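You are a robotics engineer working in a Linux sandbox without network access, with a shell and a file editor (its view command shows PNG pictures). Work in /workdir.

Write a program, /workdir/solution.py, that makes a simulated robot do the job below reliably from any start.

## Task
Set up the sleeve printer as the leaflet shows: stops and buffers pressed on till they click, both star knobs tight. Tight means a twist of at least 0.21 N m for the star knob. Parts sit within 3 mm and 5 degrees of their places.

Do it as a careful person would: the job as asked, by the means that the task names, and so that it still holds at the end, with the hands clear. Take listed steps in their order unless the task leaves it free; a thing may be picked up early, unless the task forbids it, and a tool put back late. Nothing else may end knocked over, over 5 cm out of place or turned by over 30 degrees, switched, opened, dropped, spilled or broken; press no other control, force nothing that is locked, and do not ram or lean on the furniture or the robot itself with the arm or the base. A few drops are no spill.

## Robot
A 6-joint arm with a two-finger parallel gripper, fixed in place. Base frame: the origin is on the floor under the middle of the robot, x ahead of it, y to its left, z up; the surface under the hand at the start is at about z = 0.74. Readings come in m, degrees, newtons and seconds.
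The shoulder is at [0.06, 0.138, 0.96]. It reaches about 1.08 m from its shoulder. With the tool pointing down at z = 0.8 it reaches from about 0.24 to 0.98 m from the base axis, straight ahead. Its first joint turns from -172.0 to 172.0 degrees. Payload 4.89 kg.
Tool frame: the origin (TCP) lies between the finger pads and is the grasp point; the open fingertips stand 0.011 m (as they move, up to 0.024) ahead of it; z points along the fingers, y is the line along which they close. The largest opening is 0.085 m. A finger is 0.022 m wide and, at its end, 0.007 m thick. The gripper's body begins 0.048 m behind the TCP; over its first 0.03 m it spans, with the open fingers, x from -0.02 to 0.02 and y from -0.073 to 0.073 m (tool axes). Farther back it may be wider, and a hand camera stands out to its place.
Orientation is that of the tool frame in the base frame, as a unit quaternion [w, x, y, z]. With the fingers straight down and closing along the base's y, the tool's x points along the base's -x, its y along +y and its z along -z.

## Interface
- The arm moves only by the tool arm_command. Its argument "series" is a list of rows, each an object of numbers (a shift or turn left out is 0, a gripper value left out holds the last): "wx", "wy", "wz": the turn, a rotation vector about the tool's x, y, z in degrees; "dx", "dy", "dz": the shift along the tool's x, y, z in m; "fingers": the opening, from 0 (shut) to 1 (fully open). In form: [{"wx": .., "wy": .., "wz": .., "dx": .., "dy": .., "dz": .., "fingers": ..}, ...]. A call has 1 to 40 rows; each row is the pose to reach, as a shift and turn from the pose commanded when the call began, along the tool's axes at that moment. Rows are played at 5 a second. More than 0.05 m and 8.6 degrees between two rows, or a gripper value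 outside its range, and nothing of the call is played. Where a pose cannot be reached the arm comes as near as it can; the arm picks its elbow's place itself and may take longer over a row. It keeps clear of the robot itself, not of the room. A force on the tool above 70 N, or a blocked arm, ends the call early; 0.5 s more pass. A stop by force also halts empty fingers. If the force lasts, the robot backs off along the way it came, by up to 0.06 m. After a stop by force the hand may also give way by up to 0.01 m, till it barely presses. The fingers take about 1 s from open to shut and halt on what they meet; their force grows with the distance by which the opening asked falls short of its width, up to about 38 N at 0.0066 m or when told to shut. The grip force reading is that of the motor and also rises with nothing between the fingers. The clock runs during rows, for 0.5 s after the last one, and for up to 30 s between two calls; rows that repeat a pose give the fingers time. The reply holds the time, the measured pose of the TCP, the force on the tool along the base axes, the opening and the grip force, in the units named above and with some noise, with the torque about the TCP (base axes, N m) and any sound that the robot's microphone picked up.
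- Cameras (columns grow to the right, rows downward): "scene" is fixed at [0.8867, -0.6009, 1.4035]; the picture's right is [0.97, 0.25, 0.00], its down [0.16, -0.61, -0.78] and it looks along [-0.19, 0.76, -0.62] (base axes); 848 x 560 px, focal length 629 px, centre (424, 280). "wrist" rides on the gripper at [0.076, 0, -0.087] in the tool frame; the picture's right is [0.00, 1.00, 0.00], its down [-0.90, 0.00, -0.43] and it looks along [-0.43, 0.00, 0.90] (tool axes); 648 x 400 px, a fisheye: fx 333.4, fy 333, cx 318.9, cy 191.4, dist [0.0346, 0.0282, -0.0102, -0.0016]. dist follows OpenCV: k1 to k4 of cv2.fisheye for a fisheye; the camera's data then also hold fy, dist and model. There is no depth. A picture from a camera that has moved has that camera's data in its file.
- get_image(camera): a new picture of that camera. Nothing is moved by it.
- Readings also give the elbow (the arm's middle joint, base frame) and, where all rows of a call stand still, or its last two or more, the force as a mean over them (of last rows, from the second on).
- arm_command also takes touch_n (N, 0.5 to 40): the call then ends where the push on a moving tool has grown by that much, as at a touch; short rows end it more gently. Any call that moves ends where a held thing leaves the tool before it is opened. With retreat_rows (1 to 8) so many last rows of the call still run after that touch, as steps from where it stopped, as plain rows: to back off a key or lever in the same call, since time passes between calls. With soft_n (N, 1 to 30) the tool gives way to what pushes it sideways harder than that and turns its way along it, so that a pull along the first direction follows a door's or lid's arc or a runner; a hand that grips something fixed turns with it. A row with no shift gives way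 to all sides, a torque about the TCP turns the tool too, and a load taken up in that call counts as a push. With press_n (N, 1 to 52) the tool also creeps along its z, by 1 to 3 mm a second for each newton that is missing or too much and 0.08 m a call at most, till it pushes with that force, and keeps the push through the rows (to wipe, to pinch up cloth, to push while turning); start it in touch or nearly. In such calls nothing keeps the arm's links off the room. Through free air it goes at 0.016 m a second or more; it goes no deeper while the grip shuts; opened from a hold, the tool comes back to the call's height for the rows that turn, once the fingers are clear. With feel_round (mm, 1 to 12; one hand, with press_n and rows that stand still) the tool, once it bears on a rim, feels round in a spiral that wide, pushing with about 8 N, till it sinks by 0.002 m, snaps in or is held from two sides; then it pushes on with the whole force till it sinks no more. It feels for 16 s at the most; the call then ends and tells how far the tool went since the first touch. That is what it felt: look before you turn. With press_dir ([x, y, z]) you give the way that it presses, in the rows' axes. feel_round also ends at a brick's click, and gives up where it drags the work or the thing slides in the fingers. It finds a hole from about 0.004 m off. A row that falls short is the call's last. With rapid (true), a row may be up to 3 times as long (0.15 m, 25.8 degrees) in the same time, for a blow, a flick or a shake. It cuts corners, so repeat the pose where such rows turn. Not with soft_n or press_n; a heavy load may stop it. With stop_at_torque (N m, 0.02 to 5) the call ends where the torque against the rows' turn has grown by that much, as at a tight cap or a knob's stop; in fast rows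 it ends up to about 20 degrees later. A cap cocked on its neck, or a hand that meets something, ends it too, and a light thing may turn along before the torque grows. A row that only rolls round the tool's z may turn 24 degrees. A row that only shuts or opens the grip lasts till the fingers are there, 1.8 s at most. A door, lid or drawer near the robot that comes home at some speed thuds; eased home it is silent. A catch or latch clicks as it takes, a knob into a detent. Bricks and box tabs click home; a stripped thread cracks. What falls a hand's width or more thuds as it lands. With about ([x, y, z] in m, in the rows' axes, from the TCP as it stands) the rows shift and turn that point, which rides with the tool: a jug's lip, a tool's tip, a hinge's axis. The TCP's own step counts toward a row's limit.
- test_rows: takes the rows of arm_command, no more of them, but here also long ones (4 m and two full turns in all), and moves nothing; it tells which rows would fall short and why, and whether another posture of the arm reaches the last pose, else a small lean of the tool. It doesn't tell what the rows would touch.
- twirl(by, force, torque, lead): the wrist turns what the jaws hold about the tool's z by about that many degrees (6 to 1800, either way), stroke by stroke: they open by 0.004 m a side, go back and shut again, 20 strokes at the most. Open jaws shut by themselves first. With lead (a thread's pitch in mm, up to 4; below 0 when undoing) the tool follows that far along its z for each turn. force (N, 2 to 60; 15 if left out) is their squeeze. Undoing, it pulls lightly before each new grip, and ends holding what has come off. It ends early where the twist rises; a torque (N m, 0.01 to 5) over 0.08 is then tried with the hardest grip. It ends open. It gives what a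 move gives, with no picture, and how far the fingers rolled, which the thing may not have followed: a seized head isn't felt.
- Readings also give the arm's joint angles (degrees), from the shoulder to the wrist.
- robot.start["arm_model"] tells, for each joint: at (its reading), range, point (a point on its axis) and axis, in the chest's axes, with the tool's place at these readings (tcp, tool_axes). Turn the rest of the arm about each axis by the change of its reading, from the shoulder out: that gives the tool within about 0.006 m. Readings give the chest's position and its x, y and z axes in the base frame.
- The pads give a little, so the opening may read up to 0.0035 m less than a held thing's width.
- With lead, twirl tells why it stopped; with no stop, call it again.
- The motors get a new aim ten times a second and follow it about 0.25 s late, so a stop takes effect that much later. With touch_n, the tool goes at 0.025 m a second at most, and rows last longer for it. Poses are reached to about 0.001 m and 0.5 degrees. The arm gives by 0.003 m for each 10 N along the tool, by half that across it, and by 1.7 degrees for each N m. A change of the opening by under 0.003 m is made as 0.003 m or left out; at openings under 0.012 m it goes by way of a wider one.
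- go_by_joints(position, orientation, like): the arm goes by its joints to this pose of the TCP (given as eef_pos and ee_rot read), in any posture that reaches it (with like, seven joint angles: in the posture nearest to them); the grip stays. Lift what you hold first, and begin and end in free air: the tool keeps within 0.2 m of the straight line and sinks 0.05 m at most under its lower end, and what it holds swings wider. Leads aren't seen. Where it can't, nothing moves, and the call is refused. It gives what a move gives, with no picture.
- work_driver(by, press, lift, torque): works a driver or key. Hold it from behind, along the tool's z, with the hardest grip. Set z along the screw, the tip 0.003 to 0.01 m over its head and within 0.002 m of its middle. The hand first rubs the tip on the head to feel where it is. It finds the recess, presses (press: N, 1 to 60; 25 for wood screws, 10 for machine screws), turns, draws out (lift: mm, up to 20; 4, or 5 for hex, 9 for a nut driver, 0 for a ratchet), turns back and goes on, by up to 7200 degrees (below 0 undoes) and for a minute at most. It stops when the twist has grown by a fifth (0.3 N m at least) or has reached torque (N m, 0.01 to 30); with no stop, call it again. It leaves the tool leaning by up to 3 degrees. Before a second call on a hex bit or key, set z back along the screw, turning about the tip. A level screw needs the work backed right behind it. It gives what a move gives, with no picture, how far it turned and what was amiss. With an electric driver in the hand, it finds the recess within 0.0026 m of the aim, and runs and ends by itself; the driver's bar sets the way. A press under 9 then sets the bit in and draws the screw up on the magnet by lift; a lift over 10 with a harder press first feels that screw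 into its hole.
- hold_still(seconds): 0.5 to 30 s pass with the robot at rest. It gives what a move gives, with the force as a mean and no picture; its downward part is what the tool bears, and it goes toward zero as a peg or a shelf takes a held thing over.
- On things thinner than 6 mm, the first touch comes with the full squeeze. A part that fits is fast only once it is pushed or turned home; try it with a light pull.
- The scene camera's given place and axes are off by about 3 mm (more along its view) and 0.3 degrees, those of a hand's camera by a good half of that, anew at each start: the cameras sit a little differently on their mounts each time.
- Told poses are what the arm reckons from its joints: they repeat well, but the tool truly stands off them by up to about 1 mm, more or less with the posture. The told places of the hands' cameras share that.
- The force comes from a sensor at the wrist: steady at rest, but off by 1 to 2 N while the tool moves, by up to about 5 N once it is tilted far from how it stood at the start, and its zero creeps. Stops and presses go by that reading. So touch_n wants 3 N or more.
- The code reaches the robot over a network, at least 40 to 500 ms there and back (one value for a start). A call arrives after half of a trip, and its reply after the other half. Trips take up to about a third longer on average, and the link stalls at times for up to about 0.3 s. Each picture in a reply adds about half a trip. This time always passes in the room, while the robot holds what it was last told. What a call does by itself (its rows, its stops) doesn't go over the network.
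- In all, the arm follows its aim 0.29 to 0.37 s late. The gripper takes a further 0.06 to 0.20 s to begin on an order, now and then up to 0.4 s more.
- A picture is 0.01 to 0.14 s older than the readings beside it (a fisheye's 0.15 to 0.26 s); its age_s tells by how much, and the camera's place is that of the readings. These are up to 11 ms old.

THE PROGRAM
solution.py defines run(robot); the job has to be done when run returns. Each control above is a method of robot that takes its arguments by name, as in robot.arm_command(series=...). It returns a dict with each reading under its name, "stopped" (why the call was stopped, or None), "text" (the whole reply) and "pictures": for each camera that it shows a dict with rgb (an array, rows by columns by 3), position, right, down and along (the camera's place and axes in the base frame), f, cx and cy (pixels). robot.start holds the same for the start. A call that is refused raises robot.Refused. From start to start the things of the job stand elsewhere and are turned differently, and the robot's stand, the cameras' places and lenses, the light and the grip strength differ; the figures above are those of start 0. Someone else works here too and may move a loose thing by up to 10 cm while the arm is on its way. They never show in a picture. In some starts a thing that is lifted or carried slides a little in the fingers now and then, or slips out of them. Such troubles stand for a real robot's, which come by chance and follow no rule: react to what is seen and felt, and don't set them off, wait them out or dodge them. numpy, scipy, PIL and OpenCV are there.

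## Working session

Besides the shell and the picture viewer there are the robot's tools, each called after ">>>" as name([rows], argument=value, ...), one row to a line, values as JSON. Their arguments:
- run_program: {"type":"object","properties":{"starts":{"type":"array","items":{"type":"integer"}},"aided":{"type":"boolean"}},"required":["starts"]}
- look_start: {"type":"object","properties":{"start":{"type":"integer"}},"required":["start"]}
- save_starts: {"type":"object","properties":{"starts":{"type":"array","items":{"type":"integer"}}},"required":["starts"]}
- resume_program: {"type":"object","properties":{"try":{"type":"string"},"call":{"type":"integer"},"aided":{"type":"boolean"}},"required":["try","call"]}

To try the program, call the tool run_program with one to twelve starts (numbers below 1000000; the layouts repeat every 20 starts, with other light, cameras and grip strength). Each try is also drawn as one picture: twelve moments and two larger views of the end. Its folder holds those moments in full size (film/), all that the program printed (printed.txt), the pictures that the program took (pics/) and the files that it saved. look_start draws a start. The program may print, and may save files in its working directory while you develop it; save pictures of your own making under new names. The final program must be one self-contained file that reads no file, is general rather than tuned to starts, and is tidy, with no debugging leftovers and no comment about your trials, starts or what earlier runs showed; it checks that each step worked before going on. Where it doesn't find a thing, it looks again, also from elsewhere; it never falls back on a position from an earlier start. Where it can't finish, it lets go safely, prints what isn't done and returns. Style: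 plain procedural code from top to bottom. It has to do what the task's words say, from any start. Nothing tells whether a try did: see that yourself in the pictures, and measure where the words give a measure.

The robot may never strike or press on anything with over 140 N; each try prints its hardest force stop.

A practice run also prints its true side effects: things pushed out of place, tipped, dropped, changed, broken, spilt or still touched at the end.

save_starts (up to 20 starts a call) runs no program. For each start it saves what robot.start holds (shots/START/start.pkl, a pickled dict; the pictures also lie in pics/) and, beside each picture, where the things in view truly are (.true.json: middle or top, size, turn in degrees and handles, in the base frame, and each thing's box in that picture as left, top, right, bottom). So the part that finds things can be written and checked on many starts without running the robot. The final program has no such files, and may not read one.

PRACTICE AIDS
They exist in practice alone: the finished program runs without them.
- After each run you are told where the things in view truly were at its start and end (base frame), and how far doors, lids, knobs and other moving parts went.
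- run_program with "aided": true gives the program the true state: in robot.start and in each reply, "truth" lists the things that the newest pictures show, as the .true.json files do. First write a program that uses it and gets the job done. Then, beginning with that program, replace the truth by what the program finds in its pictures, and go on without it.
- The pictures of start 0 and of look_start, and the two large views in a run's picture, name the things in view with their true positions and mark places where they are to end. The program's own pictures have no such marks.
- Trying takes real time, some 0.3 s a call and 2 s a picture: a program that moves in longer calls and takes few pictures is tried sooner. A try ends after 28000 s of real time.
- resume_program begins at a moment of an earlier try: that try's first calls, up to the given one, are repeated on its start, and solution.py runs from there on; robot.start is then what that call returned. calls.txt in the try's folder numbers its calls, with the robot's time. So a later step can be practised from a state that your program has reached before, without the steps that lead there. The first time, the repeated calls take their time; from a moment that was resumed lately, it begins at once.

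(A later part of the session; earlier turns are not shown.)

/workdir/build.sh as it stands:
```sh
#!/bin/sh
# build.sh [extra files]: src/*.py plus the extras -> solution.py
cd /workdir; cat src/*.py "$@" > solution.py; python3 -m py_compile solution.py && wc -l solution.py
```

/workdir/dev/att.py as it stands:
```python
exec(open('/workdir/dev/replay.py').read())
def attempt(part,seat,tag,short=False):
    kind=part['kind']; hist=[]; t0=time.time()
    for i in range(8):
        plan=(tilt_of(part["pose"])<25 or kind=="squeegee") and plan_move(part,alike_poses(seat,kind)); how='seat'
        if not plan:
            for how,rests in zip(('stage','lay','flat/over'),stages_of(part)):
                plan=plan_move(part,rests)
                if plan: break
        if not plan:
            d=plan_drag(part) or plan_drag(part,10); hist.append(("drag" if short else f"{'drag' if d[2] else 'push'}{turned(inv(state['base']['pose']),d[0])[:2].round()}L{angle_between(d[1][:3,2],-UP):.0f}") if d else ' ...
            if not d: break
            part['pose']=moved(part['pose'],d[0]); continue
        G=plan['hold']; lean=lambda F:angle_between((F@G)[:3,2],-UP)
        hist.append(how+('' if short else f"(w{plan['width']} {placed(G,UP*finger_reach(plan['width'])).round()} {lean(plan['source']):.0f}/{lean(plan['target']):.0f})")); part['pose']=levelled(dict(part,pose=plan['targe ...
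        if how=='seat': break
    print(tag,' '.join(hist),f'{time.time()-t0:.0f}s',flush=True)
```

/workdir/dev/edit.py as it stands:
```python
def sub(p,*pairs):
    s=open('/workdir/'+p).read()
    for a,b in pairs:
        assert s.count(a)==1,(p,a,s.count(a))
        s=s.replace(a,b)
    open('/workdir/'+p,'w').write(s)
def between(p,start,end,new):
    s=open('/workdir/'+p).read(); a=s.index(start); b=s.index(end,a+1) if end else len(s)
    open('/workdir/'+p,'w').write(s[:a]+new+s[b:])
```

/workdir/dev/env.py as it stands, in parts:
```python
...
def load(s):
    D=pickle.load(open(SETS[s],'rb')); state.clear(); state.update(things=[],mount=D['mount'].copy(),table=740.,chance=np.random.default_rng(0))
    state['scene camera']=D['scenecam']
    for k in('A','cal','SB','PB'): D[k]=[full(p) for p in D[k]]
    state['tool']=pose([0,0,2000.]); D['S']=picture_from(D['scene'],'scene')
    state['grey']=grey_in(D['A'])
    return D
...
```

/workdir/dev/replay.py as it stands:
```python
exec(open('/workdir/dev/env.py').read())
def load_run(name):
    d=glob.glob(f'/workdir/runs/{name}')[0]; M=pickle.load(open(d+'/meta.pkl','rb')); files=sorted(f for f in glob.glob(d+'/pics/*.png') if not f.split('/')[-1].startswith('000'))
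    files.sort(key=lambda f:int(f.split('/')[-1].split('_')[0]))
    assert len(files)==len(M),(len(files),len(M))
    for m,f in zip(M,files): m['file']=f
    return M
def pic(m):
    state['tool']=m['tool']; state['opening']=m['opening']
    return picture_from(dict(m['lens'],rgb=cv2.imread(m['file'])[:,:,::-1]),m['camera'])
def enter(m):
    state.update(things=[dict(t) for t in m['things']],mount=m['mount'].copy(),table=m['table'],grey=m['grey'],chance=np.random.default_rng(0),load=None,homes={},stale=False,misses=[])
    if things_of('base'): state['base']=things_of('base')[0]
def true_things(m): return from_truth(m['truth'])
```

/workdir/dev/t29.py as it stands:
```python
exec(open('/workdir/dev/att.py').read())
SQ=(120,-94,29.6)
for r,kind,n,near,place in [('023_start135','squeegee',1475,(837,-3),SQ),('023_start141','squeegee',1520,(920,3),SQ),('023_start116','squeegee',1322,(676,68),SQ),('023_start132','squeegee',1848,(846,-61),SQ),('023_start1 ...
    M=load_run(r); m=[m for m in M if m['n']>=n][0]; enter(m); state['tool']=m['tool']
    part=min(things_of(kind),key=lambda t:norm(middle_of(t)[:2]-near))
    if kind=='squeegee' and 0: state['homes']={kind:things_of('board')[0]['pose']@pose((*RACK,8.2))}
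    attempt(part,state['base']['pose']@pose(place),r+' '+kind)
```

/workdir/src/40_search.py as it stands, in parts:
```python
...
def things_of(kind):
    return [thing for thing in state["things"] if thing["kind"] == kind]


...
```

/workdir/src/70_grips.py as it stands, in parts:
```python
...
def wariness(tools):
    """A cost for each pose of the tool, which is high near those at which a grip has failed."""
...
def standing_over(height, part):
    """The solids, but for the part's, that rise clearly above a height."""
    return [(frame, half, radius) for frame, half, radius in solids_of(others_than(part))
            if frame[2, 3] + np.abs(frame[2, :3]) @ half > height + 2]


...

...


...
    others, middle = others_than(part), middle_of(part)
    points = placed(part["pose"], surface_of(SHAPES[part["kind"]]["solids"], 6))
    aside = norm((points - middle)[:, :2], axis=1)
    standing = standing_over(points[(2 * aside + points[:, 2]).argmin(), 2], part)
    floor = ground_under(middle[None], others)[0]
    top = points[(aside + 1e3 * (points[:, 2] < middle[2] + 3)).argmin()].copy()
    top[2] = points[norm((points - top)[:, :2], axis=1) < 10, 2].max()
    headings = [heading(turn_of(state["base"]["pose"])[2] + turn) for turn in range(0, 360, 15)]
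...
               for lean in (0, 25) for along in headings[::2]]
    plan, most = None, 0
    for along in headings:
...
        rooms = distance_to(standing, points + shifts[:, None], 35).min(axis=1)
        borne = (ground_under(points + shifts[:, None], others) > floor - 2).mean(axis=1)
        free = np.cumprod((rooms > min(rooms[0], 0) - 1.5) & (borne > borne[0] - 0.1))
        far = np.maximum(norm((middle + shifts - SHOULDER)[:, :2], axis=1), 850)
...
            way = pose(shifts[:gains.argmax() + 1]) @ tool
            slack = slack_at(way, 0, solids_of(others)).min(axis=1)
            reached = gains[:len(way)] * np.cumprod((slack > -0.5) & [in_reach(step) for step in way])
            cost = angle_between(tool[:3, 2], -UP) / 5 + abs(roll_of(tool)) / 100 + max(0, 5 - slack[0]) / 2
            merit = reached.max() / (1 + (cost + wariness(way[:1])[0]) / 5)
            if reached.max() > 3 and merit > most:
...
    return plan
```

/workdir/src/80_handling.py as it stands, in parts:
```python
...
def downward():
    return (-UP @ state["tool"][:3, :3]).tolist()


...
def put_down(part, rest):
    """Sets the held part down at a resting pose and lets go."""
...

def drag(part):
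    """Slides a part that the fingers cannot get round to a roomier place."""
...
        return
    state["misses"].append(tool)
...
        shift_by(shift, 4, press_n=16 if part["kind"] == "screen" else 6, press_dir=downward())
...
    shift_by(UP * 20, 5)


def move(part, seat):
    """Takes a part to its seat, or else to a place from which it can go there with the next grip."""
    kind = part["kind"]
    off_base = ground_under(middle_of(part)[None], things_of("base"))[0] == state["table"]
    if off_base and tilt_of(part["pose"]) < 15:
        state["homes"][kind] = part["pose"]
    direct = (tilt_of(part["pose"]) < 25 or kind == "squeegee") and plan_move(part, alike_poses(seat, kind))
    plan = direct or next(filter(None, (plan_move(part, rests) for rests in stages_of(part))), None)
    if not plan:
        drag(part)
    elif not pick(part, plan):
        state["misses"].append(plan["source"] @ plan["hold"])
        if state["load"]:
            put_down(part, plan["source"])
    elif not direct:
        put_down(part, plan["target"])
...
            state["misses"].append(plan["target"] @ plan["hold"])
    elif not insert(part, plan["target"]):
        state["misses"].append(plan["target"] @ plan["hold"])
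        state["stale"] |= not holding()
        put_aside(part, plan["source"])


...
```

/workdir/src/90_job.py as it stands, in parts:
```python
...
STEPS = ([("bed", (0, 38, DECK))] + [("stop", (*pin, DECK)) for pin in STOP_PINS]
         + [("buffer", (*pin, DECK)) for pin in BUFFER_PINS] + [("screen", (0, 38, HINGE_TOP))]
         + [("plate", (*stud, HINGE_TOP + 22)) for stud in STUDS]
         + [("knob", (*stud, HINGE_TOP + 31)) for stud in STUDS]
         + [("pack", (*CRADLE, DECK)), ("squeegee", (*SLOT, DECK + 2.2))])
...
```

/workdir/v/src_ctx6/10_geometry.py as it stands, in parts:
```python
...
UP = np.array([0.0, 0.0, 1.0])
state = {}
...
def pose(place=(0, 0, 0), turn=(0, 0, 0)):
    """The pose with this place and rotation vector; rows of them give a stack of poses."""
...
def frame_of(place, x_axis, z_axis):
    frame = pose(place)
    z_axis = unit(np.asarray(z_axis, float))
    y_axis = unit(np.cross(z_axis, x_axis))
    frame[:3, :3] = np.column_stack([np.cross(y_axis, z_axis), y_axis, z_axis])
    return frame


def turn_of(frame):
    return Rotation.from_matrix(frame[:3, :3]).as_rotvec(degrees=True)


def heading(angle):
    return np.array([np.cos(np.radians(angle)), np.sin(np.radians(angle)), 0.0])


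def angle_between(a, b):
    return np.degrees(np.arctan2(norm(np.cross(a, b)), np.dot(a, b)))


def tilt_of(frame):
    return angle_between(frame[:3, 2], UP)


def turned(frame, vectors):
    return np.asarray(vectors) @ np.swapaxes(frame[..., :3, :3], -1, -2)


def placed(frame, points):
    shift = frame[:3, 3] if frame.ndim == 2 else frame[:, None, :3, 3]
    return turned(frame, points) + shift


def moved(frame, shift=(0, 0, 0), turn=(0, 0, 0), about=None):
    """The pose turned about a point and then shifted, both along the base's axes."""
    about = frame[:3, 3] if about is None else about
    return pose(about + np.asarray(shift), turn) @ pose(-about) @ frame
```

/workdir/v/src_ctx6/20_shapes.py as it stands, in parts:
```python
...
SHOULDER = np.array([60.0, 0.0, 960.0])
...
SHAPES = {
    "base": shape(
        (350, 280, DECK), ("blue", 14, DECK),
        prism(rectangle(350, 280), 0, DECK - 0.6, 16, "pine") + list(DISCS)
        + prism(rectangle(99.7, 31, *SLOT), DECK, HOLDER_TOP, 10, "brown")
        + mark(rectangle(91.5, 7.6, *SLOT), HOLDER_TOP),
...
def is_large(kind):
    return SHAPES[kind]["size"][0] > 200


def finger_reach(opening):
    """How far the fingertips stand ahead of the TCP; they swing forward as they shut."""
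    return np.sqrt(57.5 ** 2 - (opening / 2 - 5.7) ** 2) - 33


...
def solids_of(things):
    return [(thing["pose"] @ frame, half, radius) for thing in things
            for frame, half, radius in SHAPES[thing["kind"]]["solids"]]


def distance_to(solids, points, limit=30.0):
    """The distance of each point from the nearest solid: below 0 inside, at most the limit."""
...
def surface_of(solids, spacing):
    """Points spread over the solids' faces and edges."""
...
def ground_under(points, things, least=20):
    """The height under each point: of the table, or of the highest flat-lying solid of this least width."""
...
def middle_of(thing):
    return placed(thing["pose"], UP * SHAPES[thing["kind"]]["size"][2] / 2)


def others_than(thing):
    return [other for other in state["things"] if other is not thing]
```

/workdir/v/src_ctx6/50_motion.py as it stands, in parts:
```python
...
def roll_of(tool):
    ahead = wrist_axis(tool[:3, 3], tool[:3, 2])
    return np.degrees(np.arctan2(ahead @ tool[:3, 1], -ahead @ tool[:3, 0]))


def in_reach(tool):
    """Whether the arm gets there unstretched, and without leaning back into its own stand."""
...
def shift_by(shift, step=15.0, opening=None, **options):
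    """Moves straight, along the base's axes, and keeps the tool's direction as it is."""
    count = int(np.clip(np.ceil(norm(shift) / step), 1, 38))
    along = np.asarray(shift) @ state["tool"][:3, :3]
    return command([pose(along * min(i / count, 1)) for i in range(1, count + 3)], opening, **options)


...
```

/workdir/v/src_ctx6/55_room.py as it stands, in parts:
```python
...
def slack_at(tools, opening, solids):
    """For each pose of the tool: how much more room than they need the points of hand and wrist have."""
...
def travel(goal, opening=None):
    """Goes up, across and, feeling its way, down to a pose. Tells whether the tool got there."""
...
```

```bash
cd /workdir && python3 - <<'EOF'
exec(open('dev/edit.py').read())
between('src/70_grips.py','def plan_drag',None,'''def fingertips_at(point, along, lean=0.0):
    """The tool's pose with its shut fingertips at a point and its x toward a direction."""
    return frame_of(point, along, -UP) @ pose(turn=(0, lean, 0)) @ pose(-UP * finger_reach(0))


def plan_drag(part, whim=0.0):
    """The straight shift that gains a part most room and brings it within easy reach, the tool's pose
    for it, and whether the fingertips press on the part or push it from behind.
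    With a whim, a short shift that gains nothing may be chosen too: it can shake a jammed part loose."""
    others, middle = others_than(part), middle_of(part)
    points = placed(part["pose"], surface_of(SHAPES[part["kind"]]["solids"], 6))
    aside = norm((points - middle)[:, :2], axis=1)
    standing = standing_over(points[(2 * aside + points[:, 2]).argmin(), 2], part)
    floor = ground_under(middle[None], others)[0]
    top = points[(aside + 1e3 * (points[:, 2] < middle[2] + 3)).argmin()].copy()
    top[2] = points[norm((points - top)[:, :2], axis=1) < 10, 2].max()
    headings = [heading(turn_of(state["base"]["pose"])[2] + turn) for turn in range(0, 360, 15)]
    presses = [(fingertips_at(top + UP * (1 + lean / 5), along, lean), True)
               for lean in (0, 25) for along in headings[::2]]
    plan, most = None, 0
    for along in headings:
        shifts = along * np.arange(0, 170, 5)[:, None]
        rooms = distance_to(standing, points + shifts[:, None], 35).min(axis=1)
        borne = (ground_under(points + shifts[:, None], others) > floor - 2).mean(axis=1)
        free = np.cumprod((rooms > min(rooms[0], 0) - 1.5) & (borne > borne[0] - 0.1))
        far = np.maximum(norm((middle + shifts - SHOULDER)[:, :2], axis=1), 850)
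        gains = rooms - rooms[0] + (far[0] - far) / 2 - norm(shifts, axis=1) / 15
        gains = (gains + whim * state["chance"].uniform() * (norm(shifts, axis=1) > 32)) * free
        behind = np.r_[middle[:2], floor + 4] + along * (((points - middle) @ along).min() - 16)
        across = np.cross(along, UP)
        pushes = [(fingertips_at(behind + across * side, across * way), False)
                  for side in (0, 5, -5, 10, -10) for way in (1, -1) if not is_large(part["kind"])]
        for tool, pressing in presses + pushes if gains.max() > max(3, most) else []:
            way = pose(shifts[:gains.argmax() + 1]) @ tool
            slack = slack_at(way, 0, solids_of(others)).min(axis=1)
            reached = gains[:len(way)] * np.cumprod((slack > -0.5) & [in_reach(step) for step in way])
            cost = angle_between(tool[:3, 2], -UP) / 5 + abs(roll_of(tool)) / 100 + max(0, 5 - slack[0]) / 2
            merit = reached.max() / (1 + (cost + wariness(way[:1])[0]) / 5)
            if reached.max() > 3 and merit > most:
                plan, most = (shifts[reached.argmax()], tool, pressing), merit
    return plan


''')
between('src/80_handling.py','def drag(part)','def move(part','''def drag(part):
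    """Slides a part that the fingers cannot get round to a roomier place."""
    shift, tool, pressing = plan_drag(part) or plan_drag(part, 10) or (None, None, None)
    if tool is None or not travel(moved(tool, UP * 10), 0):
        return
    state["misses"].append(tool)
    touched = shift_by(-UP * (16 if pressing else 10), 2, touch_n=4)["stopped"]
    if pressing:
        shift_by(shift, 4, press_n=16 if part["kind"] == "screen" else 6, press_dir=downward())
    elif not touched:
        shift_by(shift, 5, touch_n=8)
    part["pose"] = moved(part["pose"], (state["tool"] - tool)[:3, 3] * [1, 1, 0])
    shift_by(UP * 20, 5)


''')
sub('src/80_handling.py',('''        put_down(part, plan["target"])
''','''        put_down(part, plan["target"])
        if tilt_of(plan["target"]) > 25:  # should this lead nowhere, another place is tried next
            state["misses"].append(plan["target"] @ plan["hold"])
'''))
sub('dev/att.py',('''d=plan_drag(part); hist.append(("drag" if short else f"drag{turned(inv(state['base']['pose']),d[1])[:2].round()}L{angle_between(d[0][:3,2],-UP):.0f}") if d else 'STUCK')''','''d=plan_drag(part) or plan_drag(part,10); hist.append(("drag" if short else f"{'drag' if d[2] else 'push'}{turned(inv(state['base']['pose']),d[0])[:2].round()}L{angle_between(d[1][:3,2],-UP):.0f}") if d else 'STUCK')'''),('''moved(part['pose'],d[1])''','''moved(part['pose'],d[0])'''))
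EOF
awk 'length>110{print FILENAME": "FNR": "length}' src/*.py; python3 dev/t29.py; grep -l "press_n': 6\|press_n': 16" runs/021_*/log.txt
```

```text
023_start135 squeegee flat/over(w78 [ 0.  4. 39.] 0/0) lay(w78 [10.  2. 39.] 45/45) seat(w17 [ 0.  0. 54.] 45/45) 9s
023_start141 squeegee flat/over(w78 [ 0.  4. 39.] 14/0) lay(w78 [ 0.  0. 39.] 45/45) seat(w17 [ 0.  0. 54.] 45/45) 12s
023_start116 squeegee seat(w17 [10.  0. 49.] 35/0) 4s
023_start132 squeegee drag[35.  0.]L0 drag[20. 35.]L0 drag[34.  9.]L0 drag[-35.  -0.]L0 drag[30. 18.]L0 drag[34.  9.]L0 drag[ 17. -30.]L0 drag[-34.  -9.]L0 31s
023_start150 squeegee lay(w78 [-21.   2.  39.] 47/45) seat(w17 [ 0.  0. 54.] 45/45) 5s
022_start115 squeegee drag[-35.  -0.]L0 drag[34. -9.]L0 drag[-34.   9.]L0 drag[-35.  -0.]L0 drag[-65. -37.]L0 drag[-35.  -0.]L0 drag[ 17. -30.]L0 drag[-34.  -9.]L0 28s
022_start120 squeegee STUCK 4s
023_start150 buffer push[ 0. 35.]L0 push[ 0. 35.]L0 STUCK 42s
023_start150 buffer drag[  0. 160.]L0 lay(w18 [ 4.  0. 10.] 1/0) stage(w18 [0. 0. 8.] 45/45) seat(w18 [0. 0. 3.] 0/0) 26s
023_start118 pack drag[30. 17.]L0 drag[ 9. 34.]L0 drag[30. 17.]L0 drag[  9. -34.]L0 drag[17. 30.]L0 drag[-34.   9.]L0 drag[  0. -35.]L0 drag[ 30. -18.]L0 8s
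runs/021_start104/log.txt
```

```bash
cd /workdir && python3 - <<'EOF'
exec(open('dev/edit.py').read())
sub('src/70_grips.py',('''            merit = reached.max() / (1 + (cost + wariness(way[:1])[0]) / 5)
''','''            cost += wariness(way[:1])[0] + 4 * (pressing != level)
            merit = reached.max() / (1 + cost / 5)
'''),('''    plan, most = None, 0
    for along in headings:
        shifts = along * np.arange(0, 170''','''    plan, most, level = None, 0, abs(part["pose"][2, 2]) > 0.9
    for along in headings:
        shifts = along * np.arange(0, 170'''))
EOF
grep -B4 -A6 -E "press_n': (6|16)\}" runs/021_start104/log.txt | sed -E 's/ +/ /g' | cut -c1-150; (python3 dev/t19.py 1 14 > v/f1.txt 2>&1 &  python3 dev/t19.py 2 14 > v/f2.txt 2>&1; wait); cat v/f1.txt v/f2.txt | cut -c1-130
```

```text
 749 1752 plan_move none 
 749 1752 plan_move none 
 749 1752 plan_move none 
 754 1771 > arm_command {'touch_n': 4} z 0.7791 F [-0.3, 0.3, -0.3] T [-0.05, -0.05, 0.01] w 0.0 stopped in row 9: the force on the tool changed by as
 755 1776 > arm_command {'press_n': 6} z 0.7791 F [1.0, 2.7, 6.2] T [-0.06, 0.02, -0.01] w 0.0 
 771 1807 refitted plate views 3 ok True sup 1.75 share 0.86 n 235 col 0.76 moved 0.3 
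 771 1807 measure plate True [853.5 -11.4 750.4] tilt 0.0 
 771 1807 plan_move tip [0. 0. 1.5] w 24 open 36 lean 0/0 roll 50/58 to [-90. 100.5 69. ] 
 779 1827 pick True w 24.0 F [-0.2, 0.0, -1.5] off [-0. -0. -0.7][-0. -0. -0.] first 0.82 
 786 1839 slide plate True [-0. 0. -0.] -0.0 
 787 1844 > arm_command {'touch_n': 5} z 0.834 F [0.2, -0.6, 0.0] T [0.07, 0.04, 0.01] w 0.024 stopped in row 20: the force on the tool changed by as 
9 stop up [103. 126.   6.] gap 20 seat 2s
11 buffer up [-114.   47.    6.] gap 9 seat 1s
17 stop lying [144. -90.  -0.] gap 21 lay stage seat 20s
11 buffer up [ 25. 119.   6.] gap 6 seat 2s
11 buffer up [-113. -104.    6.] gap 19 seat 1s
12 knob up [-109.   82.    6.] gap 8 seat 0s
1 knob up [-32. 166.   1.] gap 15 seat 1s
10 buffer up [-30. 154.   6.] gap 10 seat 1s
7 stop lying [-15. -45.   6.] gap 18 lay stage seat 23s
3 plate up [ 30. -74.   6.] gap 26 seat 0s
10 stop up [134.  14.   0.] gap 15 seat 2s
11 stop lying [-91.  61.   6.] gap 26 stage seat 10s
16 stop lying [   3. -125.    6.] gap 7 lay stage seat 22s
1 stop lying [ -41. -142.    6.] gap 12 lay stage seat 17s
15 plate up [ -82. -140.    6.] gap 22 seat 0s
11 buffer up [115. 117.   6.] gap 20 seat 2s
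3 stop up [-139.  117.    1.] gap 20 seat 4s
2 plate up [117. 128.   6.] gap 4 STUCK 3s
10 buffer up [ 88. 113.   6.] gap 13 seat 1s
11 stop lying [118.  60.   6.] gap 10 lay stage seat 12s
10 knob lying [-111.  164.    0.] gap 14 stage seat 4s
12 buffer up [  57. -145.    6.] gap 7 seat 1s
8 knob up [-113. -106.    6.] gap 28 seat 0s
1 buffer lying [50. 82.  6.] gap 6 lay stage seat 13s
17 knob up [141. -89.  -0.] gap 17 seat 0s
19 plate up [-93. -70.   6.] gap 22 seat 0s
12 buffer up [ 45. -99.   6.] gap 11 seat 1s
2 buffer up [-16.  73.   6.] gap 14 seat 1s
```

```bash
cd /workdir && cat > dev/t35.py <<'EOF'
exec(open('/workdir/dev/att.py').read())
L=pickle.load(open('/workdir/dev/layouts.pkl','rb')); enter(L[2]); B=state['base']['pose']
for k,place in STEPS:
    if k=='plate': break
    p=next(t for t in things_of(k) if 'seat' not in t); p.update(pose=B@pose(place),seat=1)
part=things_of('plate')[0]; c=placed(things_of('board')[0]['pose'],np.array([117,128,6.]))
print(c,norm((c-SHOULDER)[:2]))
for yaw in (0,45,90,135):
    part['pose']=pose(c,UP*yaw); attempt(part,B@pose(place),f'{yaw}')
part['pose']=pose(c)
print([(t['kind'],round(distance_to(solids_of([t]),c[None]+UP*5,200)[0])) for t in others_than(part)])
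print([ (lean,[int(in_reach(fingertips_at(c+UP*10,heading(h),lean))) for h in range(0,360,30)]) for lean in (0,25,40)])
EOF
python3 dev/t35.py
```

```text
[1060.29 -187.75  744.6 ] 1017.7532841371666
0 STUCK 4s
45 STUCK 4s
90 STUCK 5s
135 STUCK 6s
[('leaflet', 200), ('base', 200), ('screen', 200), ('bed', 200), ('pack', 16), ('squeegee', 128), ('board', 4), ('stop', 200), ('stop', 200), ('stop', 200), ('buffer', 200), ('buffer', 200), ('knob', 156), ('knob', 200), ('plate', 163)]
[(0, [0, 0, 0, 0, 0, 0, 0, 0, 0, 0, 0, 0]), (25, [1, 0, 0, 0, 0, 0, 0, 0, 0, 0, 0, 0]), (40, [1, 1, 0, 0, 0, 0, 0, 0, 0, 0, 0, 0])]
```

```bash
cd /workdir
./build.sh dev/trace.py dev/drop.py && python3 -m pyflakes solution.py 2>/dev/null | head
```

```text
1741 solution.py
```

>>> run_program(starts=[150,141,135,116,132,118,137,122,152,154,157,159], aided=true)

```text
start 150: the program ran to its end; ended at 4524 s after 1694 calls; force stops 0; side effects: none; picture: runs/024_start150/film.png
truly, at the start (base frame, m): printer base middle [0.605, 0.286, 0.765], turned -45.0 degrees; printing bed middle [0.441, 0.483, 0.755], turned 44.0 degrees; orange screen middle [0.338, 0.673, 0.757], turned -151.0 degrees; clamp plate middle [0.749, 0.111, 0.75], turned 27.0 degrees; clamp plate middle [0.829, 0.052, 0.75], turned -45.0 degrees; small squeegee middle [0.887, 0.18, 0.788], turned -45.0 degrees; blank sleeve pack middle [0.89, -0.02, 0.756], turned 45.0 degrees; register stop middle [0.68, 0.066, 0.755], turned -152.0 degrees; register stop middle [0.93, 0.117, 0.755], turned 48.0 degrees; register stop middle [0.793, -0.028, 0.755], turned 6.0 degrees; rubber buffer middle [0.782, 0.199, 0.749], turned 40.0 degrees; rubber buffer middle [0.776, 0.023, 0.756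], turned -113.0 degrees; star knob middle [0.817, 0.152, 0.758], turned 135.0 degrees; star knob middle [0.903, 0.076, 0.758], turned 147.0 degrees
truly, at the end (base frame, m): printer base middle [0.605, 0.286, 0.765], turned -45.0 degrees; orange screen middle [0.631, 0.314, 0.798], turned -45.0 degrees; clamp plate middle [0.612, 0.421, 0.814], turned -45.0 degrees; clamp plate middle [0.739, 0.294, 0.814], turned -45.0 degrees; small squeegee middle [0.623, 0.134, 0.809], turned -45.0 degrees; blank sleeve pack middle [0.501, 0.257, 0.777], turned -45.0 degrees; rubber buffer middle [0.676, 0.181, 0.777], turned -18.0 degrees; rubber buffer middle [0.499, 0.357, 0.777], turned -78.0 degrees; star knob middle [0.612, 0.421, 0.83], turned -124.0 degrees; star knob middle [0.739, 0.294, 0.83], turned 173.0 degrees; hinge plate middle [0.684, 0.366, 0.787], turned to -0.0 degrees (shut 0.0, open 100.0); press parts board middle [0.841, 0.057, 0.754], turned -45.0 degrees
truly, parts that move: hinge plate turns from 0 (shut) to 100 (open) degrees: -0 at the start, -0 to 9.1 on the way, -0 at the end
The printer is set up.

start 141: the program ran to its end; ended at 3987 s after 1502 calls; force stops 0; side effects: none; picture: runs/024_start141/film.png
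truly, at the start (base frame, m): printer base middle [0.675, 0.145, 0.765], turned -45.0 degrees; printing bed middle [0.512, 0.343, 0.755], turned 47.0 degrees; orange screen middle [0.36, 0.424, 0.757], turned 47.0 degrees; clamp plate middle [0.814, -0.039, 0.75], turned -25.0 degrees; clamp plate middle [0.847, -0.091, 0.75], turned -160.0 degrees; small squeegee middle [0.958, 0.039, 0.788], turned -45.0 degrees; blank sleeve pack middle [0.96, -0.161, 0.756], turned 45.0 degrees; register stop middle [1.036, -0.028, 0.755], turned -11.0 degrees; register stop middle [0.814, -0.151, 0.755], turned -99.0 degrees; register stop middle [0.839, -0.2, 0.755], turned -159.0 degrees; rubber buffer middle [0.748, -0.154, 0.75], turned 38.0 degrees; rubber buffer middle [0.87, -0.158, 0.756], turned 161.0 degrees; star knob middle [0.859, 0.001, 0.758], turned -149.0 degrees; star knob middle [0.924, -0.03, 0.758], turned -64.0 degrees
truly, at the end (base frame, m): printer base middle [0.675, 0.145, 0.765], turned -45.0 degrees; orange screen middle [0.702, 0.172, 0.798], turned -45.0 degrees; clamp plate middle [0.683, 0.279, 0.814], turned -45.0 degrees; clamp plate middle [0.81, 0.152, 0.814], turned 135.0 degrees; small squeegee middle [0.694, -0.006, 0.809], turned 135.0 degrees; blank sleeve pack middle [0.573, 0.115, 0.777], turned -45.0 degrees; star knob middle [0.81, 0.152, 0.83], turned -125.0 degrees; star knob middle [0.682, 0.28, 0.83], turned 175.0 degrees; press parts board middle [0.912, -0.085, 0.754], turned -45.0 degrees; hinge plate middle [0.755, 0.225, 0.787], turned to -0.0 degrees (shut 0.0, open 100.0)
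truly, parts that move: hinge plate turns from 0 (shut) to 100 (open) degrees: -0 at the start, -0 to -0 on the way, -0 at the end
The printer is set up.

start 135: the program ran to its end; ended at 3867 s after 1486 calls; force stops 0; side effects: none; picture: runs/024_start135/film.png
truly, at the start (base frame, m): printer base middle [0.642, 0.24, 0.765], turned 45.0 degrees; printing bed middle [0.487, 0.458, 0.755], turned 54.0 degrees; orange screen middle [0.341, 0.584, 0.757], turned -146.0 degrees; clamp plate middle [0.869, 0.121, 0.75], turned 102.0 degrees; clamp plate middle [0.865, 0.016, 0.75], turned -45.0 degrees; small squeegee middle [0.923, 0.145, 0.788], turned -45.0 degrees; blank sleeve pack middle [0.891, -0.133, 0.756], turned -174.0 degrees; register stop middle [0.75, 0.03, 0.755], turned -36.0 degrees; register stop middle [0.781, -0.063, 0.755], turned 109.0 degrees; register stop middle [0.837, -0.011, 0.755], turned 114.0 degrees; rubber buffer middle [0.707, 0.041, 0.753], turned 54.0 degrees; rubber buffer middle [0.743, -0.042, 0.756], turned 137.0 degrees; star knob middle [1.006, 0.004, 0.758], turned 107.0 degrees; star knob middle [0.776, -0.005, 0.758], turned -47.0 degrees; hinge plate middle [0.563, 0.321, 0.787], turned to -0.0 degrees (shut 0.0, open 100.0)
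truly, at the end (base frame, m): printer base middle [0.642, 0.24, 0.765], turned 45.0 degrees; orange screen middle [0.615, 0.268, 0.798], turned 45.0 degrees; clamp plate middle [0.508, 0.248, 0.814], turned -135.0 degrees; clamp plate middle [0.635, 0.375, 0.814], turned 44.0 degrees; small squeegee middle [0.794, 0.258, 0.809], turned 45.0 degrees; blank sleeve pack middle [0.672, 0.137, 0.777], turned -136.0 degrees; rubber buffer middle [0.57, 0.135, 0.777], turned 145.0 degrees; star knob middle [0.635, 0.375, 0.83], turned 145.0 degrees; star knob middle [0.507, 0.248, 0.83], turned 145.0 degrees; printer leaflet middle [0.903, 0.485, 0.873], turned -40.0 degrees; press parts board middle [0.877, 0.021, 0.754], turned -45.0 degrees
truly, parts that move: hinge plate turns from 0 (shut) to 100 (open) degrees: -0 at the start, -0 to -0 on the way, -0 at the end
The printer is set up.

start 116: the program ran to its end; ended at 1099 s after 433 calls; force stops 0; side effects: none; picture: runs/024_start116/film.png
truly, at the start (base frame, m): printer base middle [0.605, 0.216, 0.765], turned -45.0 degrees; printing bed middle [0.449, 0.395, 0.755], turned 47.0 degrees; orange screen middle [0.327, 0.579, 0.757], turned -74.0 degrees; clamp plate middle [0.703, -0.1, 0.75], turned -150.0 degrees; clamp plate middle [0.847, -0.051, 0.75], turned -42.0 degrees; small squeegee middle [0.887, 0.11, 0.788], turned -45.0 degrees; blank sleeve pack middle [0.867, -0.124, 0.756], turned 49.0 degrees; register stop middle [0.666, -0.024, 0.755], turned 69.0 degrees; register stop middle [0.79, -0.067, 0.755], turned 72.0 degrees; register stop middle [0.783, -0.112, 0.755], turned 138.0 degrees; rubber buffer middle [0.769, 0.016, 0.756], turned -175.0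 degrees; rubber buffer middle [0.839, 0.054, 0.756], turned -45.0 degrees; star knob middle [0.793, 0.082, 0.758], turned 176.0 degrees; star knob middle [0.87, 0.028, 0.758], turned 135.0 degrees; screen board middle [0.382, 0.458, 0.743], turned -43.0 degrees; hinge plate middle [0.684, 0.296, 0.787], turned to -0.0 degrees (shut 0.0, open 100.0)
truly, at the end (base frame, m): printer base middle [0.605, 0.216, 0.765], turned -45.0 degrees; printing bed middle [0.627, 0.248, 0.788], turned -42.0 degrees; orange screen middle [0.327, 0.579, 0.757], turned -74.0 degrees; clamp plate middle [0.703, -0.1, 0.75], turned -150.0 degrees; clamp plate middle [0.847, -0.051, 0.75], turned -42.0 degrees; small squeegee middle [0.887, 0.11, 0.788], turned -45.0 degrees; blank sleeve pack middle [0.867, -0.124, 0.756], turned 49.0 degrees; register stop middle [0.666, -0.024, 0.755], turned 69.0 degrees; register stop middle [0.79, -0.067, 0.755], turned 72.0 degrees; register stop middle [0.783, -0.112, 0.755], turned 138.0 degrees; rubber buffer middle [0.769, 0.016, 0.756], turned -175.0 degrees; rubber buffer middle [0.839, 0.054, 0.756], turned -45.0 degrees; star knob middle [0.793, 0.082, 0.758], turned 176.0 degrees; star knob middle [0.87, 0.028, 0.758], turned 135.0 degrees; hinge plate middle [0.684, 0.296, 0.787], turned to -0.0 degrees (shut 0.0, open 100.0); printer leaflet middle [0.806, 0.516, 0.873], turned -55.0 degrees
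truly, parts that move: hinge plate turns from 0 (shut) to 100 (open) degrees: -0 at the start, -0 to -0 on the way, -0 at the end
gave up the bed would not go on
Stopped because the bed would not go on. Not done: bed, stop, stop, stop, buffer, buffer, screen, plate, plate, knob, knob, pack, squeegee

start 132: the program ran to its end; ended at 896 s after 389 calls; force stops 0; side effects: none; picture: runs/024_start132/film.png
truly, at the start (base frame, m): printer base middle [0.66, 0.017, 0.765], turned -134.0 degrees; printing bed middle [0.542, 0.212, 0.754], turned 62.0 degrees; orange screen middle [0.299, 0.339, 0.757], turned 17.0 degrees; clamp plate middle [0.813, -0.152, 0.75], turned -41.0 degrees; clamp plate middle [0.859, -0.203, 0.75], turned -130.0 degrees; small squeegee middle [0.923, -0.072, 0.788], turned -41.0 degrees; blank sleeve pack middle [0.938, -0.272, 0.756], turned 49.0 degrees; register stop middle [0.776, -0.196, 0.755], turned -114.0 degrees; register stop middle [0.904, -0.125, 0.755], turned 89.0 degrees; register stop middle [0.761, -0.263, 0.755], turned -22.0 degrees; rubber buffer middle [0.801, -0.08, 0.75], turned 128.0 degrees; rubber buffer middle [0.915, -0.207, 0.756], turned 127.0 degrees; star knob middle [1.029, -0.133, 0.758], turned -89.0 degrees; star knob middle [0.869, -0.266, 0.758], turned -28.0 degrees; hinge plate middle [0.741, -0.062, 0.787], turned to -0.0 degrees (shut 0.0, open 100.0); screen board middle [0.41, 0.276, 0.743], turned -45.0 degrees
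truly, at the end (base frame, m): printer base middle [0.66, 0.017, 0.765], turned -134.0 degrees; printing bed middle [0.695, -0.018, 0.782], turned 41.0 degrees; orange screen middle [0.299, 0.339, 0.757], turned 17.0 degrees; clamp plate middle [0.813, -0.152, 0.75], turned -41.0 degrees; clamp plate middle [0.859, -0.203, 0.75], turned -130.0 degrees; small squeegee middle [0.923, -0.072, 0.788], turned -41.0 degrees; blank sleeve pack middle [0.938, -0.272, 0.756], turned 49.0 degrees; register stop middle [0.776, -0.196, 0.755], turned -114.0 degrees; register stop middle [0.904, -0.125, 0.755], turned 89.0 degrees; register stop middle [0.761, -0.263, 0.755], turned -22.0 degrees; rubber buffer middle [0.801, -0.08, 0.75], turned 128.0 degrees; rubber buffer middle [0.915, -0.207, 0.756], turned 127.0 degrees; star knob middle [1.029, -0.133, 0.758], turned -89.0 degrees; star knob middle [0.869, -0.266, 0.758], turned -28.0 degrees; hinge plate middle [0.741, -0.062, 0.787], turned to -0.0 degrees (shut 0.0, open 100.0); printer leaflet middle [0.852, 0.275, 0.873], turned -49.0 degrees
truly, parts that move: hinge plate turns from 0 (shut) to 100 (open) degrees: -0 at the start, -0 to -0 on the way, -0 at the end
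gave up the bed would not go on
Stopped because the bed would not go on. Not done: bed, stop, stop, stop, buffer, buffer, screen, plate, plate, knob, knob, pack, squeegee

start 118: the program ran to its end; ended at 4102 s after 1637 calls; force stops 0; side effects: none; picture: runs/024_start118/film.png
truly, at the start (base frame, m): printer base middle [0.569, 0.18, 0.765], turned -45.0 degrees; printing bed middle [0.396, 0.386, 0.755], turned 44.0 degrees; orange screen middle [0.352, 0.545, 0.757], turned -125.0 degrees; clamp plate middle [0.738, 0.002, 0.75], turned -45.0 degrees; clamp plate middle [0.832, -0.057, 0.75], turned 62.0 degrees; small squeegee middle [0.852, 0.074, 0.788], turned -45.0 degrees; blank sleeve pack middle [0.945, -0.091, 0.755], turned 42.0 degrees; register stop middle [0.615, -0.074, 0.755], turned -145.0 degrees; register stop middle [0.688, -0.108, 0.755], turned 135.0 degrees; register stop middle [0.775, -0.054, 0.755], turned -72.0 degrees; rubber buffer middle [0.689, -0.032, 0.756], turned 135.0 degrees; rubber buffer middle [0.783, -0.095, 0.756], turned 31.0 degrees; star knob middle [0.677, -0.152, 0.752], turned 127.0 degrees; star knob middle [0.719, -0.071, 0.758], turned -50.0 degrees; hinge plate middle [0.649, 0.26, 0.787], turned to -0.0 degrees (shut 0.0, open 100.0); press parts board middle [0.806, -0.049, 0.754], turned -45.0 degrees
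truly, at the end (base frame, m): printer base middle [0.569, 0.18, 0.765], turned -45.0 degrees; orange screen middle [0.596, 0.207, 0.798], turned -45.0 degrees; clamp plate middle [0.577, 0.315, 0.814], turned -45.0 degrees; clamp plate middle [0.704, 0.187, 0.814], turned -45.0 degrees; small squeegee middle [0.587, 0.029, 0.809], turned -45.0 degrees; blank sleeve pack middle [0.467, 0.15, 0.777], turned -45.0 degrees; star knob middle [0.704, 0.188, 0.83], turned 175.0 degrees; star knob middle [0.577, 0.315, 0.83], turned -64.0 degrees; press parts board middle [0.806, -0.049, 0.754], turned -45.0 degrees; hinge plate middle [0.649, 0.26, 0.787], turned to -0.0 degrees (shut 0.0, open 100.0)
truly, parts that move: hinge plate turns from 0 (shut) to 100 (open) degrees: -0 at the start, -0 to 2.6 on the way, -0 at the end
The printer is set up.

start 137: the program ran to its end; ended at 5037 s after 1841 calls; force stops 0; side effects: none; picture: runs/024_start137/film.png
truly, at the start (base frame, m): printer base middle [0.463, 0.145, 0.765], turned -45.0 degrees; printing bed middle [0.293, 0.306, 0.755], turned 42.0 degrees; orange screen middle [0.114, 0.453, 0.757], turned 164.0 degrees; clamp plate middle [0.618, -0.042, 0.75], turned 74.0 degrees; clamp plate middle [0.712, -0.139, 0.75], turned -12.0 degrees; small squeegee middle [0.756, 0.02, 0.788], turned -46.0 degrees; blank sleeve pack middle [0.757, -0.18, 0.756], turned 44.0 degrees; register stop middle [0.553, -0.122, 0.755], turned 134.0 degrees; register stop middle [0.66, -0.19, 0.755], turned 2.0 degrees; register stop middle [0.68, -0.102, 0.755], turned 47.0 degrees; rubber buffer middle [0.556, -0.057, 0.749], turned 60.0 degrees; rubber buffer middle [0.64, -0.157, 0.756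], turned -67.0 degrees; star knob middle [0.662, 0.012, 0.758], turned -38.0 degrees; star knob middle [0.726, -0.049, 0.758], turned -180.0 degrees; press parts board middle [0.709, -0.103, 0.754], turned -46.0 degrees
truly, at the end (base frame, m): printer base middle [0.463, 0.145, 0.765], turned -45.0 degrees; printing bed middle [0.49, 0.172, 0.776], turned 135.0 degrees; orange screen middle [0.49, 0.172, 0.798], turned -45.0 degrees; clamp plate middle [0.47, 0.28, 0.814], turned 135.0 degrees; clamp plate middle [0.598, 0.152, 0.814], turned -45.0 degrees; small squeegee middle [0.481, -0.006, 0.809], turned -45.0 degrees; blank sleeve pack middle [0.36, 0.115, 0.777], turned -45.0 degrees; register stop middle [0.413, 0.194, 0.777], turned 117.0 degrees; rubber buffer middle [0.357, 0.216, 0.777], turned -129.0 degrees; rubber buffer middle [0.534, 0.039, 0.777], turned -54.0 degrees; star knob middle [0.598, 0.153, 0.83], turned -64.0 degrees; star knob middle [0.47, 0.28, 0.83], turned 118.0 degrees; press parts board middle [0.709, -0.103, 0.754], turned -46.0 degrees
truly, parts that move: hinge plate turns from 0 (shut) to 100 (open) degrees: -0 at the start, -0 to -0 on the way, -0 at the end; brown mailer front wall turns from 90 (shut) to 0 (open) degrees: 0 at the start, 0 to 0 on the way, 0 at the end
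The printer is set up.

start 122: the program ran to its end; ended at 4201 s after 1603 calls; force stops 0; side effects: none; picture: runs/024_start122/film.png
truly, at the start (base frame, m): printer base middle [0.64, 0.039, 0.765], turned -45.0 degrees; printing bed middle [0.457, 0.244, 0.755], turned 33.0 degrees; orange screen middle [0.336, 0.396, 0.757], turned -136.0 degrees; clamp plate middle [0.816, -0.152, 0.75], turned -43.0 degrees; clamp plate middle [0.874, -0.207, 0.75], turned -43.0 degrees; small squeegee middle [0.928, -0.077, 0.788], turned -43.0 degrees; blank sleeve pack middle [1.008, -0.244, 0.756], turned 18.0 degrees; register stop middle [0.744, -0.236, 0.755], turned -32.0 degrees; register stop middle [0.945, -0.162, 0.755], turned -46.0 degrees; register stop middle [0.798, -0.297, 0.755], turned 127.0 degrees; rubber buffer middle [0.796, -0.187, 0.756], turned -176.0 degrees; rubber buffer middle [0.842, -0.275, 0.756], turned 107.0 degrees; star knob middle [0.855, -0.119, 0.758], turned 92.0 degrees; star knob middle [0.891, -0.156, 0.758], turned 143.0 degrees; screen board middle [0.395, 0.277, 0.743], turned -48.0 degrees; hinge plate middle [0.72, 0.119, 0.787], turned to -0.0 degrees (shut 0.0, open 100.0)
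truly, at the end (base frame, m): printer base middle [0.64, 0.039, 0.765], turned -45.0 degrees; orange screen middle [0.667, 0.066, 0.798], turned -45.0 degrees; clamp plate middle [0.774, 0.047, 0.814], turned -45.0 degrees; clamp plate middle [0.646, 0.174, 0.814], turned -45.0 degrees; small squeegee middle [0.658, -0.112, 0.809], turned 135.0 degrees; blank sleeve pack middle [0.537, 0.009, 0.777], turned -45.0 degrees; star knob middle [0.774, 0.047, 0.83], turned 53.0 degrees; star knob middle [0.647, 0.174, 0.83], turned 54.0 degrees; hinge plate middle [0.719, 0.119, 0.787], turned to -0.0 degrees (shut 0.0, open 100.0); press parts board middle [0.886, -0.202, 0.754], turned -43.0 degrees
truly, parts that move: hinge plate turns from 0 (shut) to 100 (open) degrees: -0 at the start, -0 to -0 on the way, -0 at the end
The printer is set up.

start 152: the program ran to its end; ended at 6148 s after 2181 calls; force stops 0; side effects: none; picture: runs/024_start152/film.png
truly, at the start (base frame, m): printer base middle [0.66, 0.017, 0.765], turned -134.0 degrees; printing bed middle [0.542, 0.212, 0.754], turned 62.0 degrees; orange screen middle [0.299, 0.339, 0.757], turned 17.0 degrees; clamp plate middle [0.813, -0.152, 0.75], turned -41.0 degrees; clamp plate middle [0.859, -0.203, 0.75], turned -130.0 degrees; small squeegee middle [0.923, -0.072, 0.788], turned -41.0 degrees; blank sleeve pack middle [0.938, -0.272, 0.756], turned 49.0 degrees; register stop middle [0.776, -0.196, 0.755], turned -114.0 degrees; register stop middle [0.904, -0.125, 0.755], turned 89.0 degrees; register stop middle [0.761, -0.263, 0.755], turned -22.0 degrees; rubber buffer middle [0.801, -0.08, 0.75], turned 128.0 degrees; rubber buffer middle [0.915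, -0.207, 0.756], turned 127.0 degrees; star knob middle [1.029, -0.133, 0.758], turned -89.0 degrees; star knob middle [0.869, -0.266, 0.758], turned -28.0 degrees; screen board middle [0.41, 0.276, 0.743], turned -45.0 degrees; printer leaflet middle [0.852, 0.275, 0.873], turned -49.0 degrees
truly, at the end (base frame, m): printer base middle [0.66, 0.017, 0.765], turned -134.0 degrees; orange screen middle [0.687, -0.009, 0.798], turned -134.0 degrees; clamp plate middle [0.795, 0.011, 0.814], turned 45.0 degrees; clamp plate middle [0.67, -0.117, 0.814], turned -135.0 degrees; small squeegee middle [0.51, -0.002, 0.809], turned 46.0 degrees; blank sleeve pack middle [0.63, 0.12, 0.777], turned -135.0 degrees; star knob middle [0.669, -0.118, 0.83], turned -155.0 degrees; star knob middle [0.795, 0.011, 0.83], turned -35.0 degrees; hinge plate middle [0.741, -0.062, 0.787], turned to -0.0 degrees (shut 0.0, open 100.0); screen board middle [0.41, 0.276, 0.743], turned -45.0 degrees; printer leaflet middle [0.852, 0.275, 0.873], turned -49.0 degrees
truly, parts that move: hinge plate turns from 0 (shut) to 100 (open) degrees: -0 at the start, -0 to -0 on the way, -0 at the end
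The printer is set up.

start 154: the program ran to its end; ended at 4357 s after 1727 calls; force stops 0; side effects: none; picture: runs/024_start154/film.png
truly, at the start (base frame, m): printer base middle [0.675, 0.216, 0.765], turned -45.0 degrees; printing bed middle [0.498, 0.393, 0.755], turned 51.0 degrees; orange screen middle [0.38, 0.558, 0.757], turned 21.0 degrees; clamp plate middle [0.87, 0.028, 0.75], turned 119.0 degrees; clamp plate middle [0.882, -0.061, 0.75], turned 47.0 degrees; small squeegee middle [0.958, 0.11, 0.788], turned -45.0 degrees; blank sleeve pack middle [0.938, -0.176, 0.755], turned 83.0 degrees; register stop middle [0.746, -0.063, 0.755], turned 40.0 degrees; register stop middle [0.846, -0.034, 0.755], turned 145.0 degrees; register stop middle [0.972, -0.012, 0.755], turned 141.0 degrees; rubber buffer middle [1.04, 0.05, 0.756], turned -106.0 degrees; rubber buffer middle [0.832, -0.121, 0.756], turned 172.0 degrees; star knob middle [0.874, 0.115, 0.758], turned 72.0 degrees; star knob middle [0.8, -0.05, 0.758], turned 141.0 degrees; hinge plate middle [0.755, 0.296, 0.787], turned to -0.0 degrees (shut 0.0, open 100.0)
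truly, at the end (base frame, m): printer base middle [0.675, 0.216, 0.765], turned -45.0 degrees; orange screen middle [0.702, 0.243, 0.798], turned -45.0 degrees; clamp plate middle [0.682, 0.35, 0.814], turned 135.0 degrees; clamp plate middle [0.81, 0.223, 0.814], turned -45.0 degrees; small squeegee middle [0.693, 0.064, 0.809], turned 135.0 degrees; blank sleeve pack middle [0.572, 0.186, 0.777], turned 135.0 degrees; star knob middle [0.683, 0.35, 0.83], turned 114.0 degrees; star knob middle [0.81, 0.223, 0.83], turned 171.0 degrees; press parts board middle [0.912, -0.014, 0.754], turned -45.0 degrees; hinge plate middle [0.755, 0.295, 0.787], turned to -0.0 degrees (shut 0.0, open 100.0)
truly, parts that move: hinge plate turns from 0 (shut) to 100 (open) degrees: -0 at the start, -0 to -0 on the way, -0 at the end
The printer is set up.

start 157: the program ran to its end; ended at 4275 s after 1596 calls; force stops 0; side effects: none; picture: runs/024_start157/film.png
truly, at the start (base frame, m): printer base middle [0.463, 0.145, 0.765], turned -45.0 degrees; printing bed middle [0.293, 0.306, 0.755], turned 42.0 degrees; orange screen middle [0.114, 0.453, 0.757], turned 164.0 degrees; clamp plate middle [0.618, -0.042, 0.75], turned 74.0 degrees; clamp plate middle [0.712, -0.139, 0.75], turned -12.0 degrees; small squeegee middle [0.756, 0.02, 0.788], turned -46.0 degrees; blank sleeve pack middle [0.757, -0.18, 0.756], turned 44.0 degrees; register stop middle [0.553, -0.122, 0.755], turned 134.0 degrees; register stop middle [0.66, -0.19, 0.755], turned 2.0 degrees; register stop middle [0.68, -0.102, 0.755], turned 47.0 degrees; rubber buffer middle [0.556, -0.057, 0.749], turned 60.0 degrees; rubber buffer middle [0.64, -0.157, 0.756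], turned -67.0 degrees; star knob middle [0.662, 0.012, 0.758], turned -38.0 degrees; star knob middle [0.726, -0.049, 0.758], turned -180.0 degrees; hinge plate middle [0.543, 0.225, 0.787], turned to -0.0 degrees (shut 0.0, open 100.0); printer leaflet middle [0.644, 0.44, 0.873], turned -50.0 degrees
truly, at the end (base frame, m): printer base middle [0.463, 0.145, 0.765], turned -45.0 degrees; orange screen middle [0.49, 0.173, 0.798], turned -45.0 degrees; clamp plate middle [0.47, 0.28, 0.814], turned -45.0 degrees; clamp plate middle [0.598, 0.153, 0.814], turned -45.0 degrees; small squeegee middle [0.483, -0.006, 0.809], turned -45.0 degrees; blank sleeve pack middle [0.36, 0.115, 0.777], turned -45.0 degrees; rubber buffer middle [0.534, 0.039, 0.777], turned 180.0 degrees; rubber buffer middle [0.357, 0.216, 0.777], turned -21.0 degrees; star knob middle [0.598, 0.153, 0.83], turned -7.0 degrees; star knob middle [0.47, 0.28, 0.83], turned 174.0 degrees; press parts board middle [0.709, -0.103, 0.754], turned -46.0 degrees
truly, parts that move: hinge plate turns from 0 (shut) to 100 (open) degrees: -0 at the start, -0 to -0 on the way, -0 at the end
The printer is set up.

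start 159: the program ran to its end; ended at 4741 s after 1667 calls; force stops 0; side effects: none; picture: runs/024_start159/film.png
truly, at the start (base frame, m): printer base middle [0.64, 0.039, 0.765], turned -45.0 degrees; printing bed middle [0.485, 0.208, 0.755], turned -133.0 degrees; orange screen middle [0.375, 0.321, 0.757], turned 48.0 degrees; clamp plate middle [0.786, -0.12, 0.75], turned 172.0 degrees; clamp plate middle [0.829, -0.17, 0.75], turned 85.0 degrees; small squeegee middle [0.923, -0.067, 0.788], turned -45.0 degrees; blank sleeve pack middle [0.925, -0.267, 0.756], turned 45.0 degrees; register stop middle [0.799, -0.313, 0.755], turned -171.0 degrees; register stop middle [0.759, -0.25, 0.755], turned 135.0 degrees; register stop middle [0.847, -0.273, 0.755], turned 19.0 degrees; rubber buffer middle [0.673, -0.231, 0.75], turned 162.0 degrees; rubber buffer middle [0.923, -0.191, 0.756], turned 160.0 degrees; star knob middle [0.996, -0.105, 0.758], turned 44.0 degrees; star knob middle [0.799, -0.226, 0.758], turned 42.0 degrees
truly, at the end (base frame, m): printer base middle [0.64, 0.039, 0.765], turned -45.0 degrees; orange screen middle [0.667, 0.066, 0.798], turned -45.0 degrees; clamp plate middle [0.647, 0.173, 0.814], turned 135.0 degrees; clamp plate middle [0.775, 0.046, 0.814], turned 135.0 degrees; small squeegee middle [0.658, -0.112, 0.809], turned 135.0 degrees; blank sleeve pack middle [0.537, 0.01, 0.777], turned -45.0 degrees; star knob middle [0.775, 0.046, 0.83], turned 55.0 degrees; star knob middle [0.647, 0.174, 0.83], turned -5.0 degrees; press parts board middle [0.877, -0.191, 0.754], turned -45.0 degrees; hinge plate middle [0.72, 0.119, 0.787], turned to -0.0 degrees (shut 0.0, open 100.0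)
truly, parts that move: hinge plate turns from 0 (shut) to 100 (open) degrees: -0 at the start, -0 to -0 on the way, -0 at the end
The printer is set up.
```

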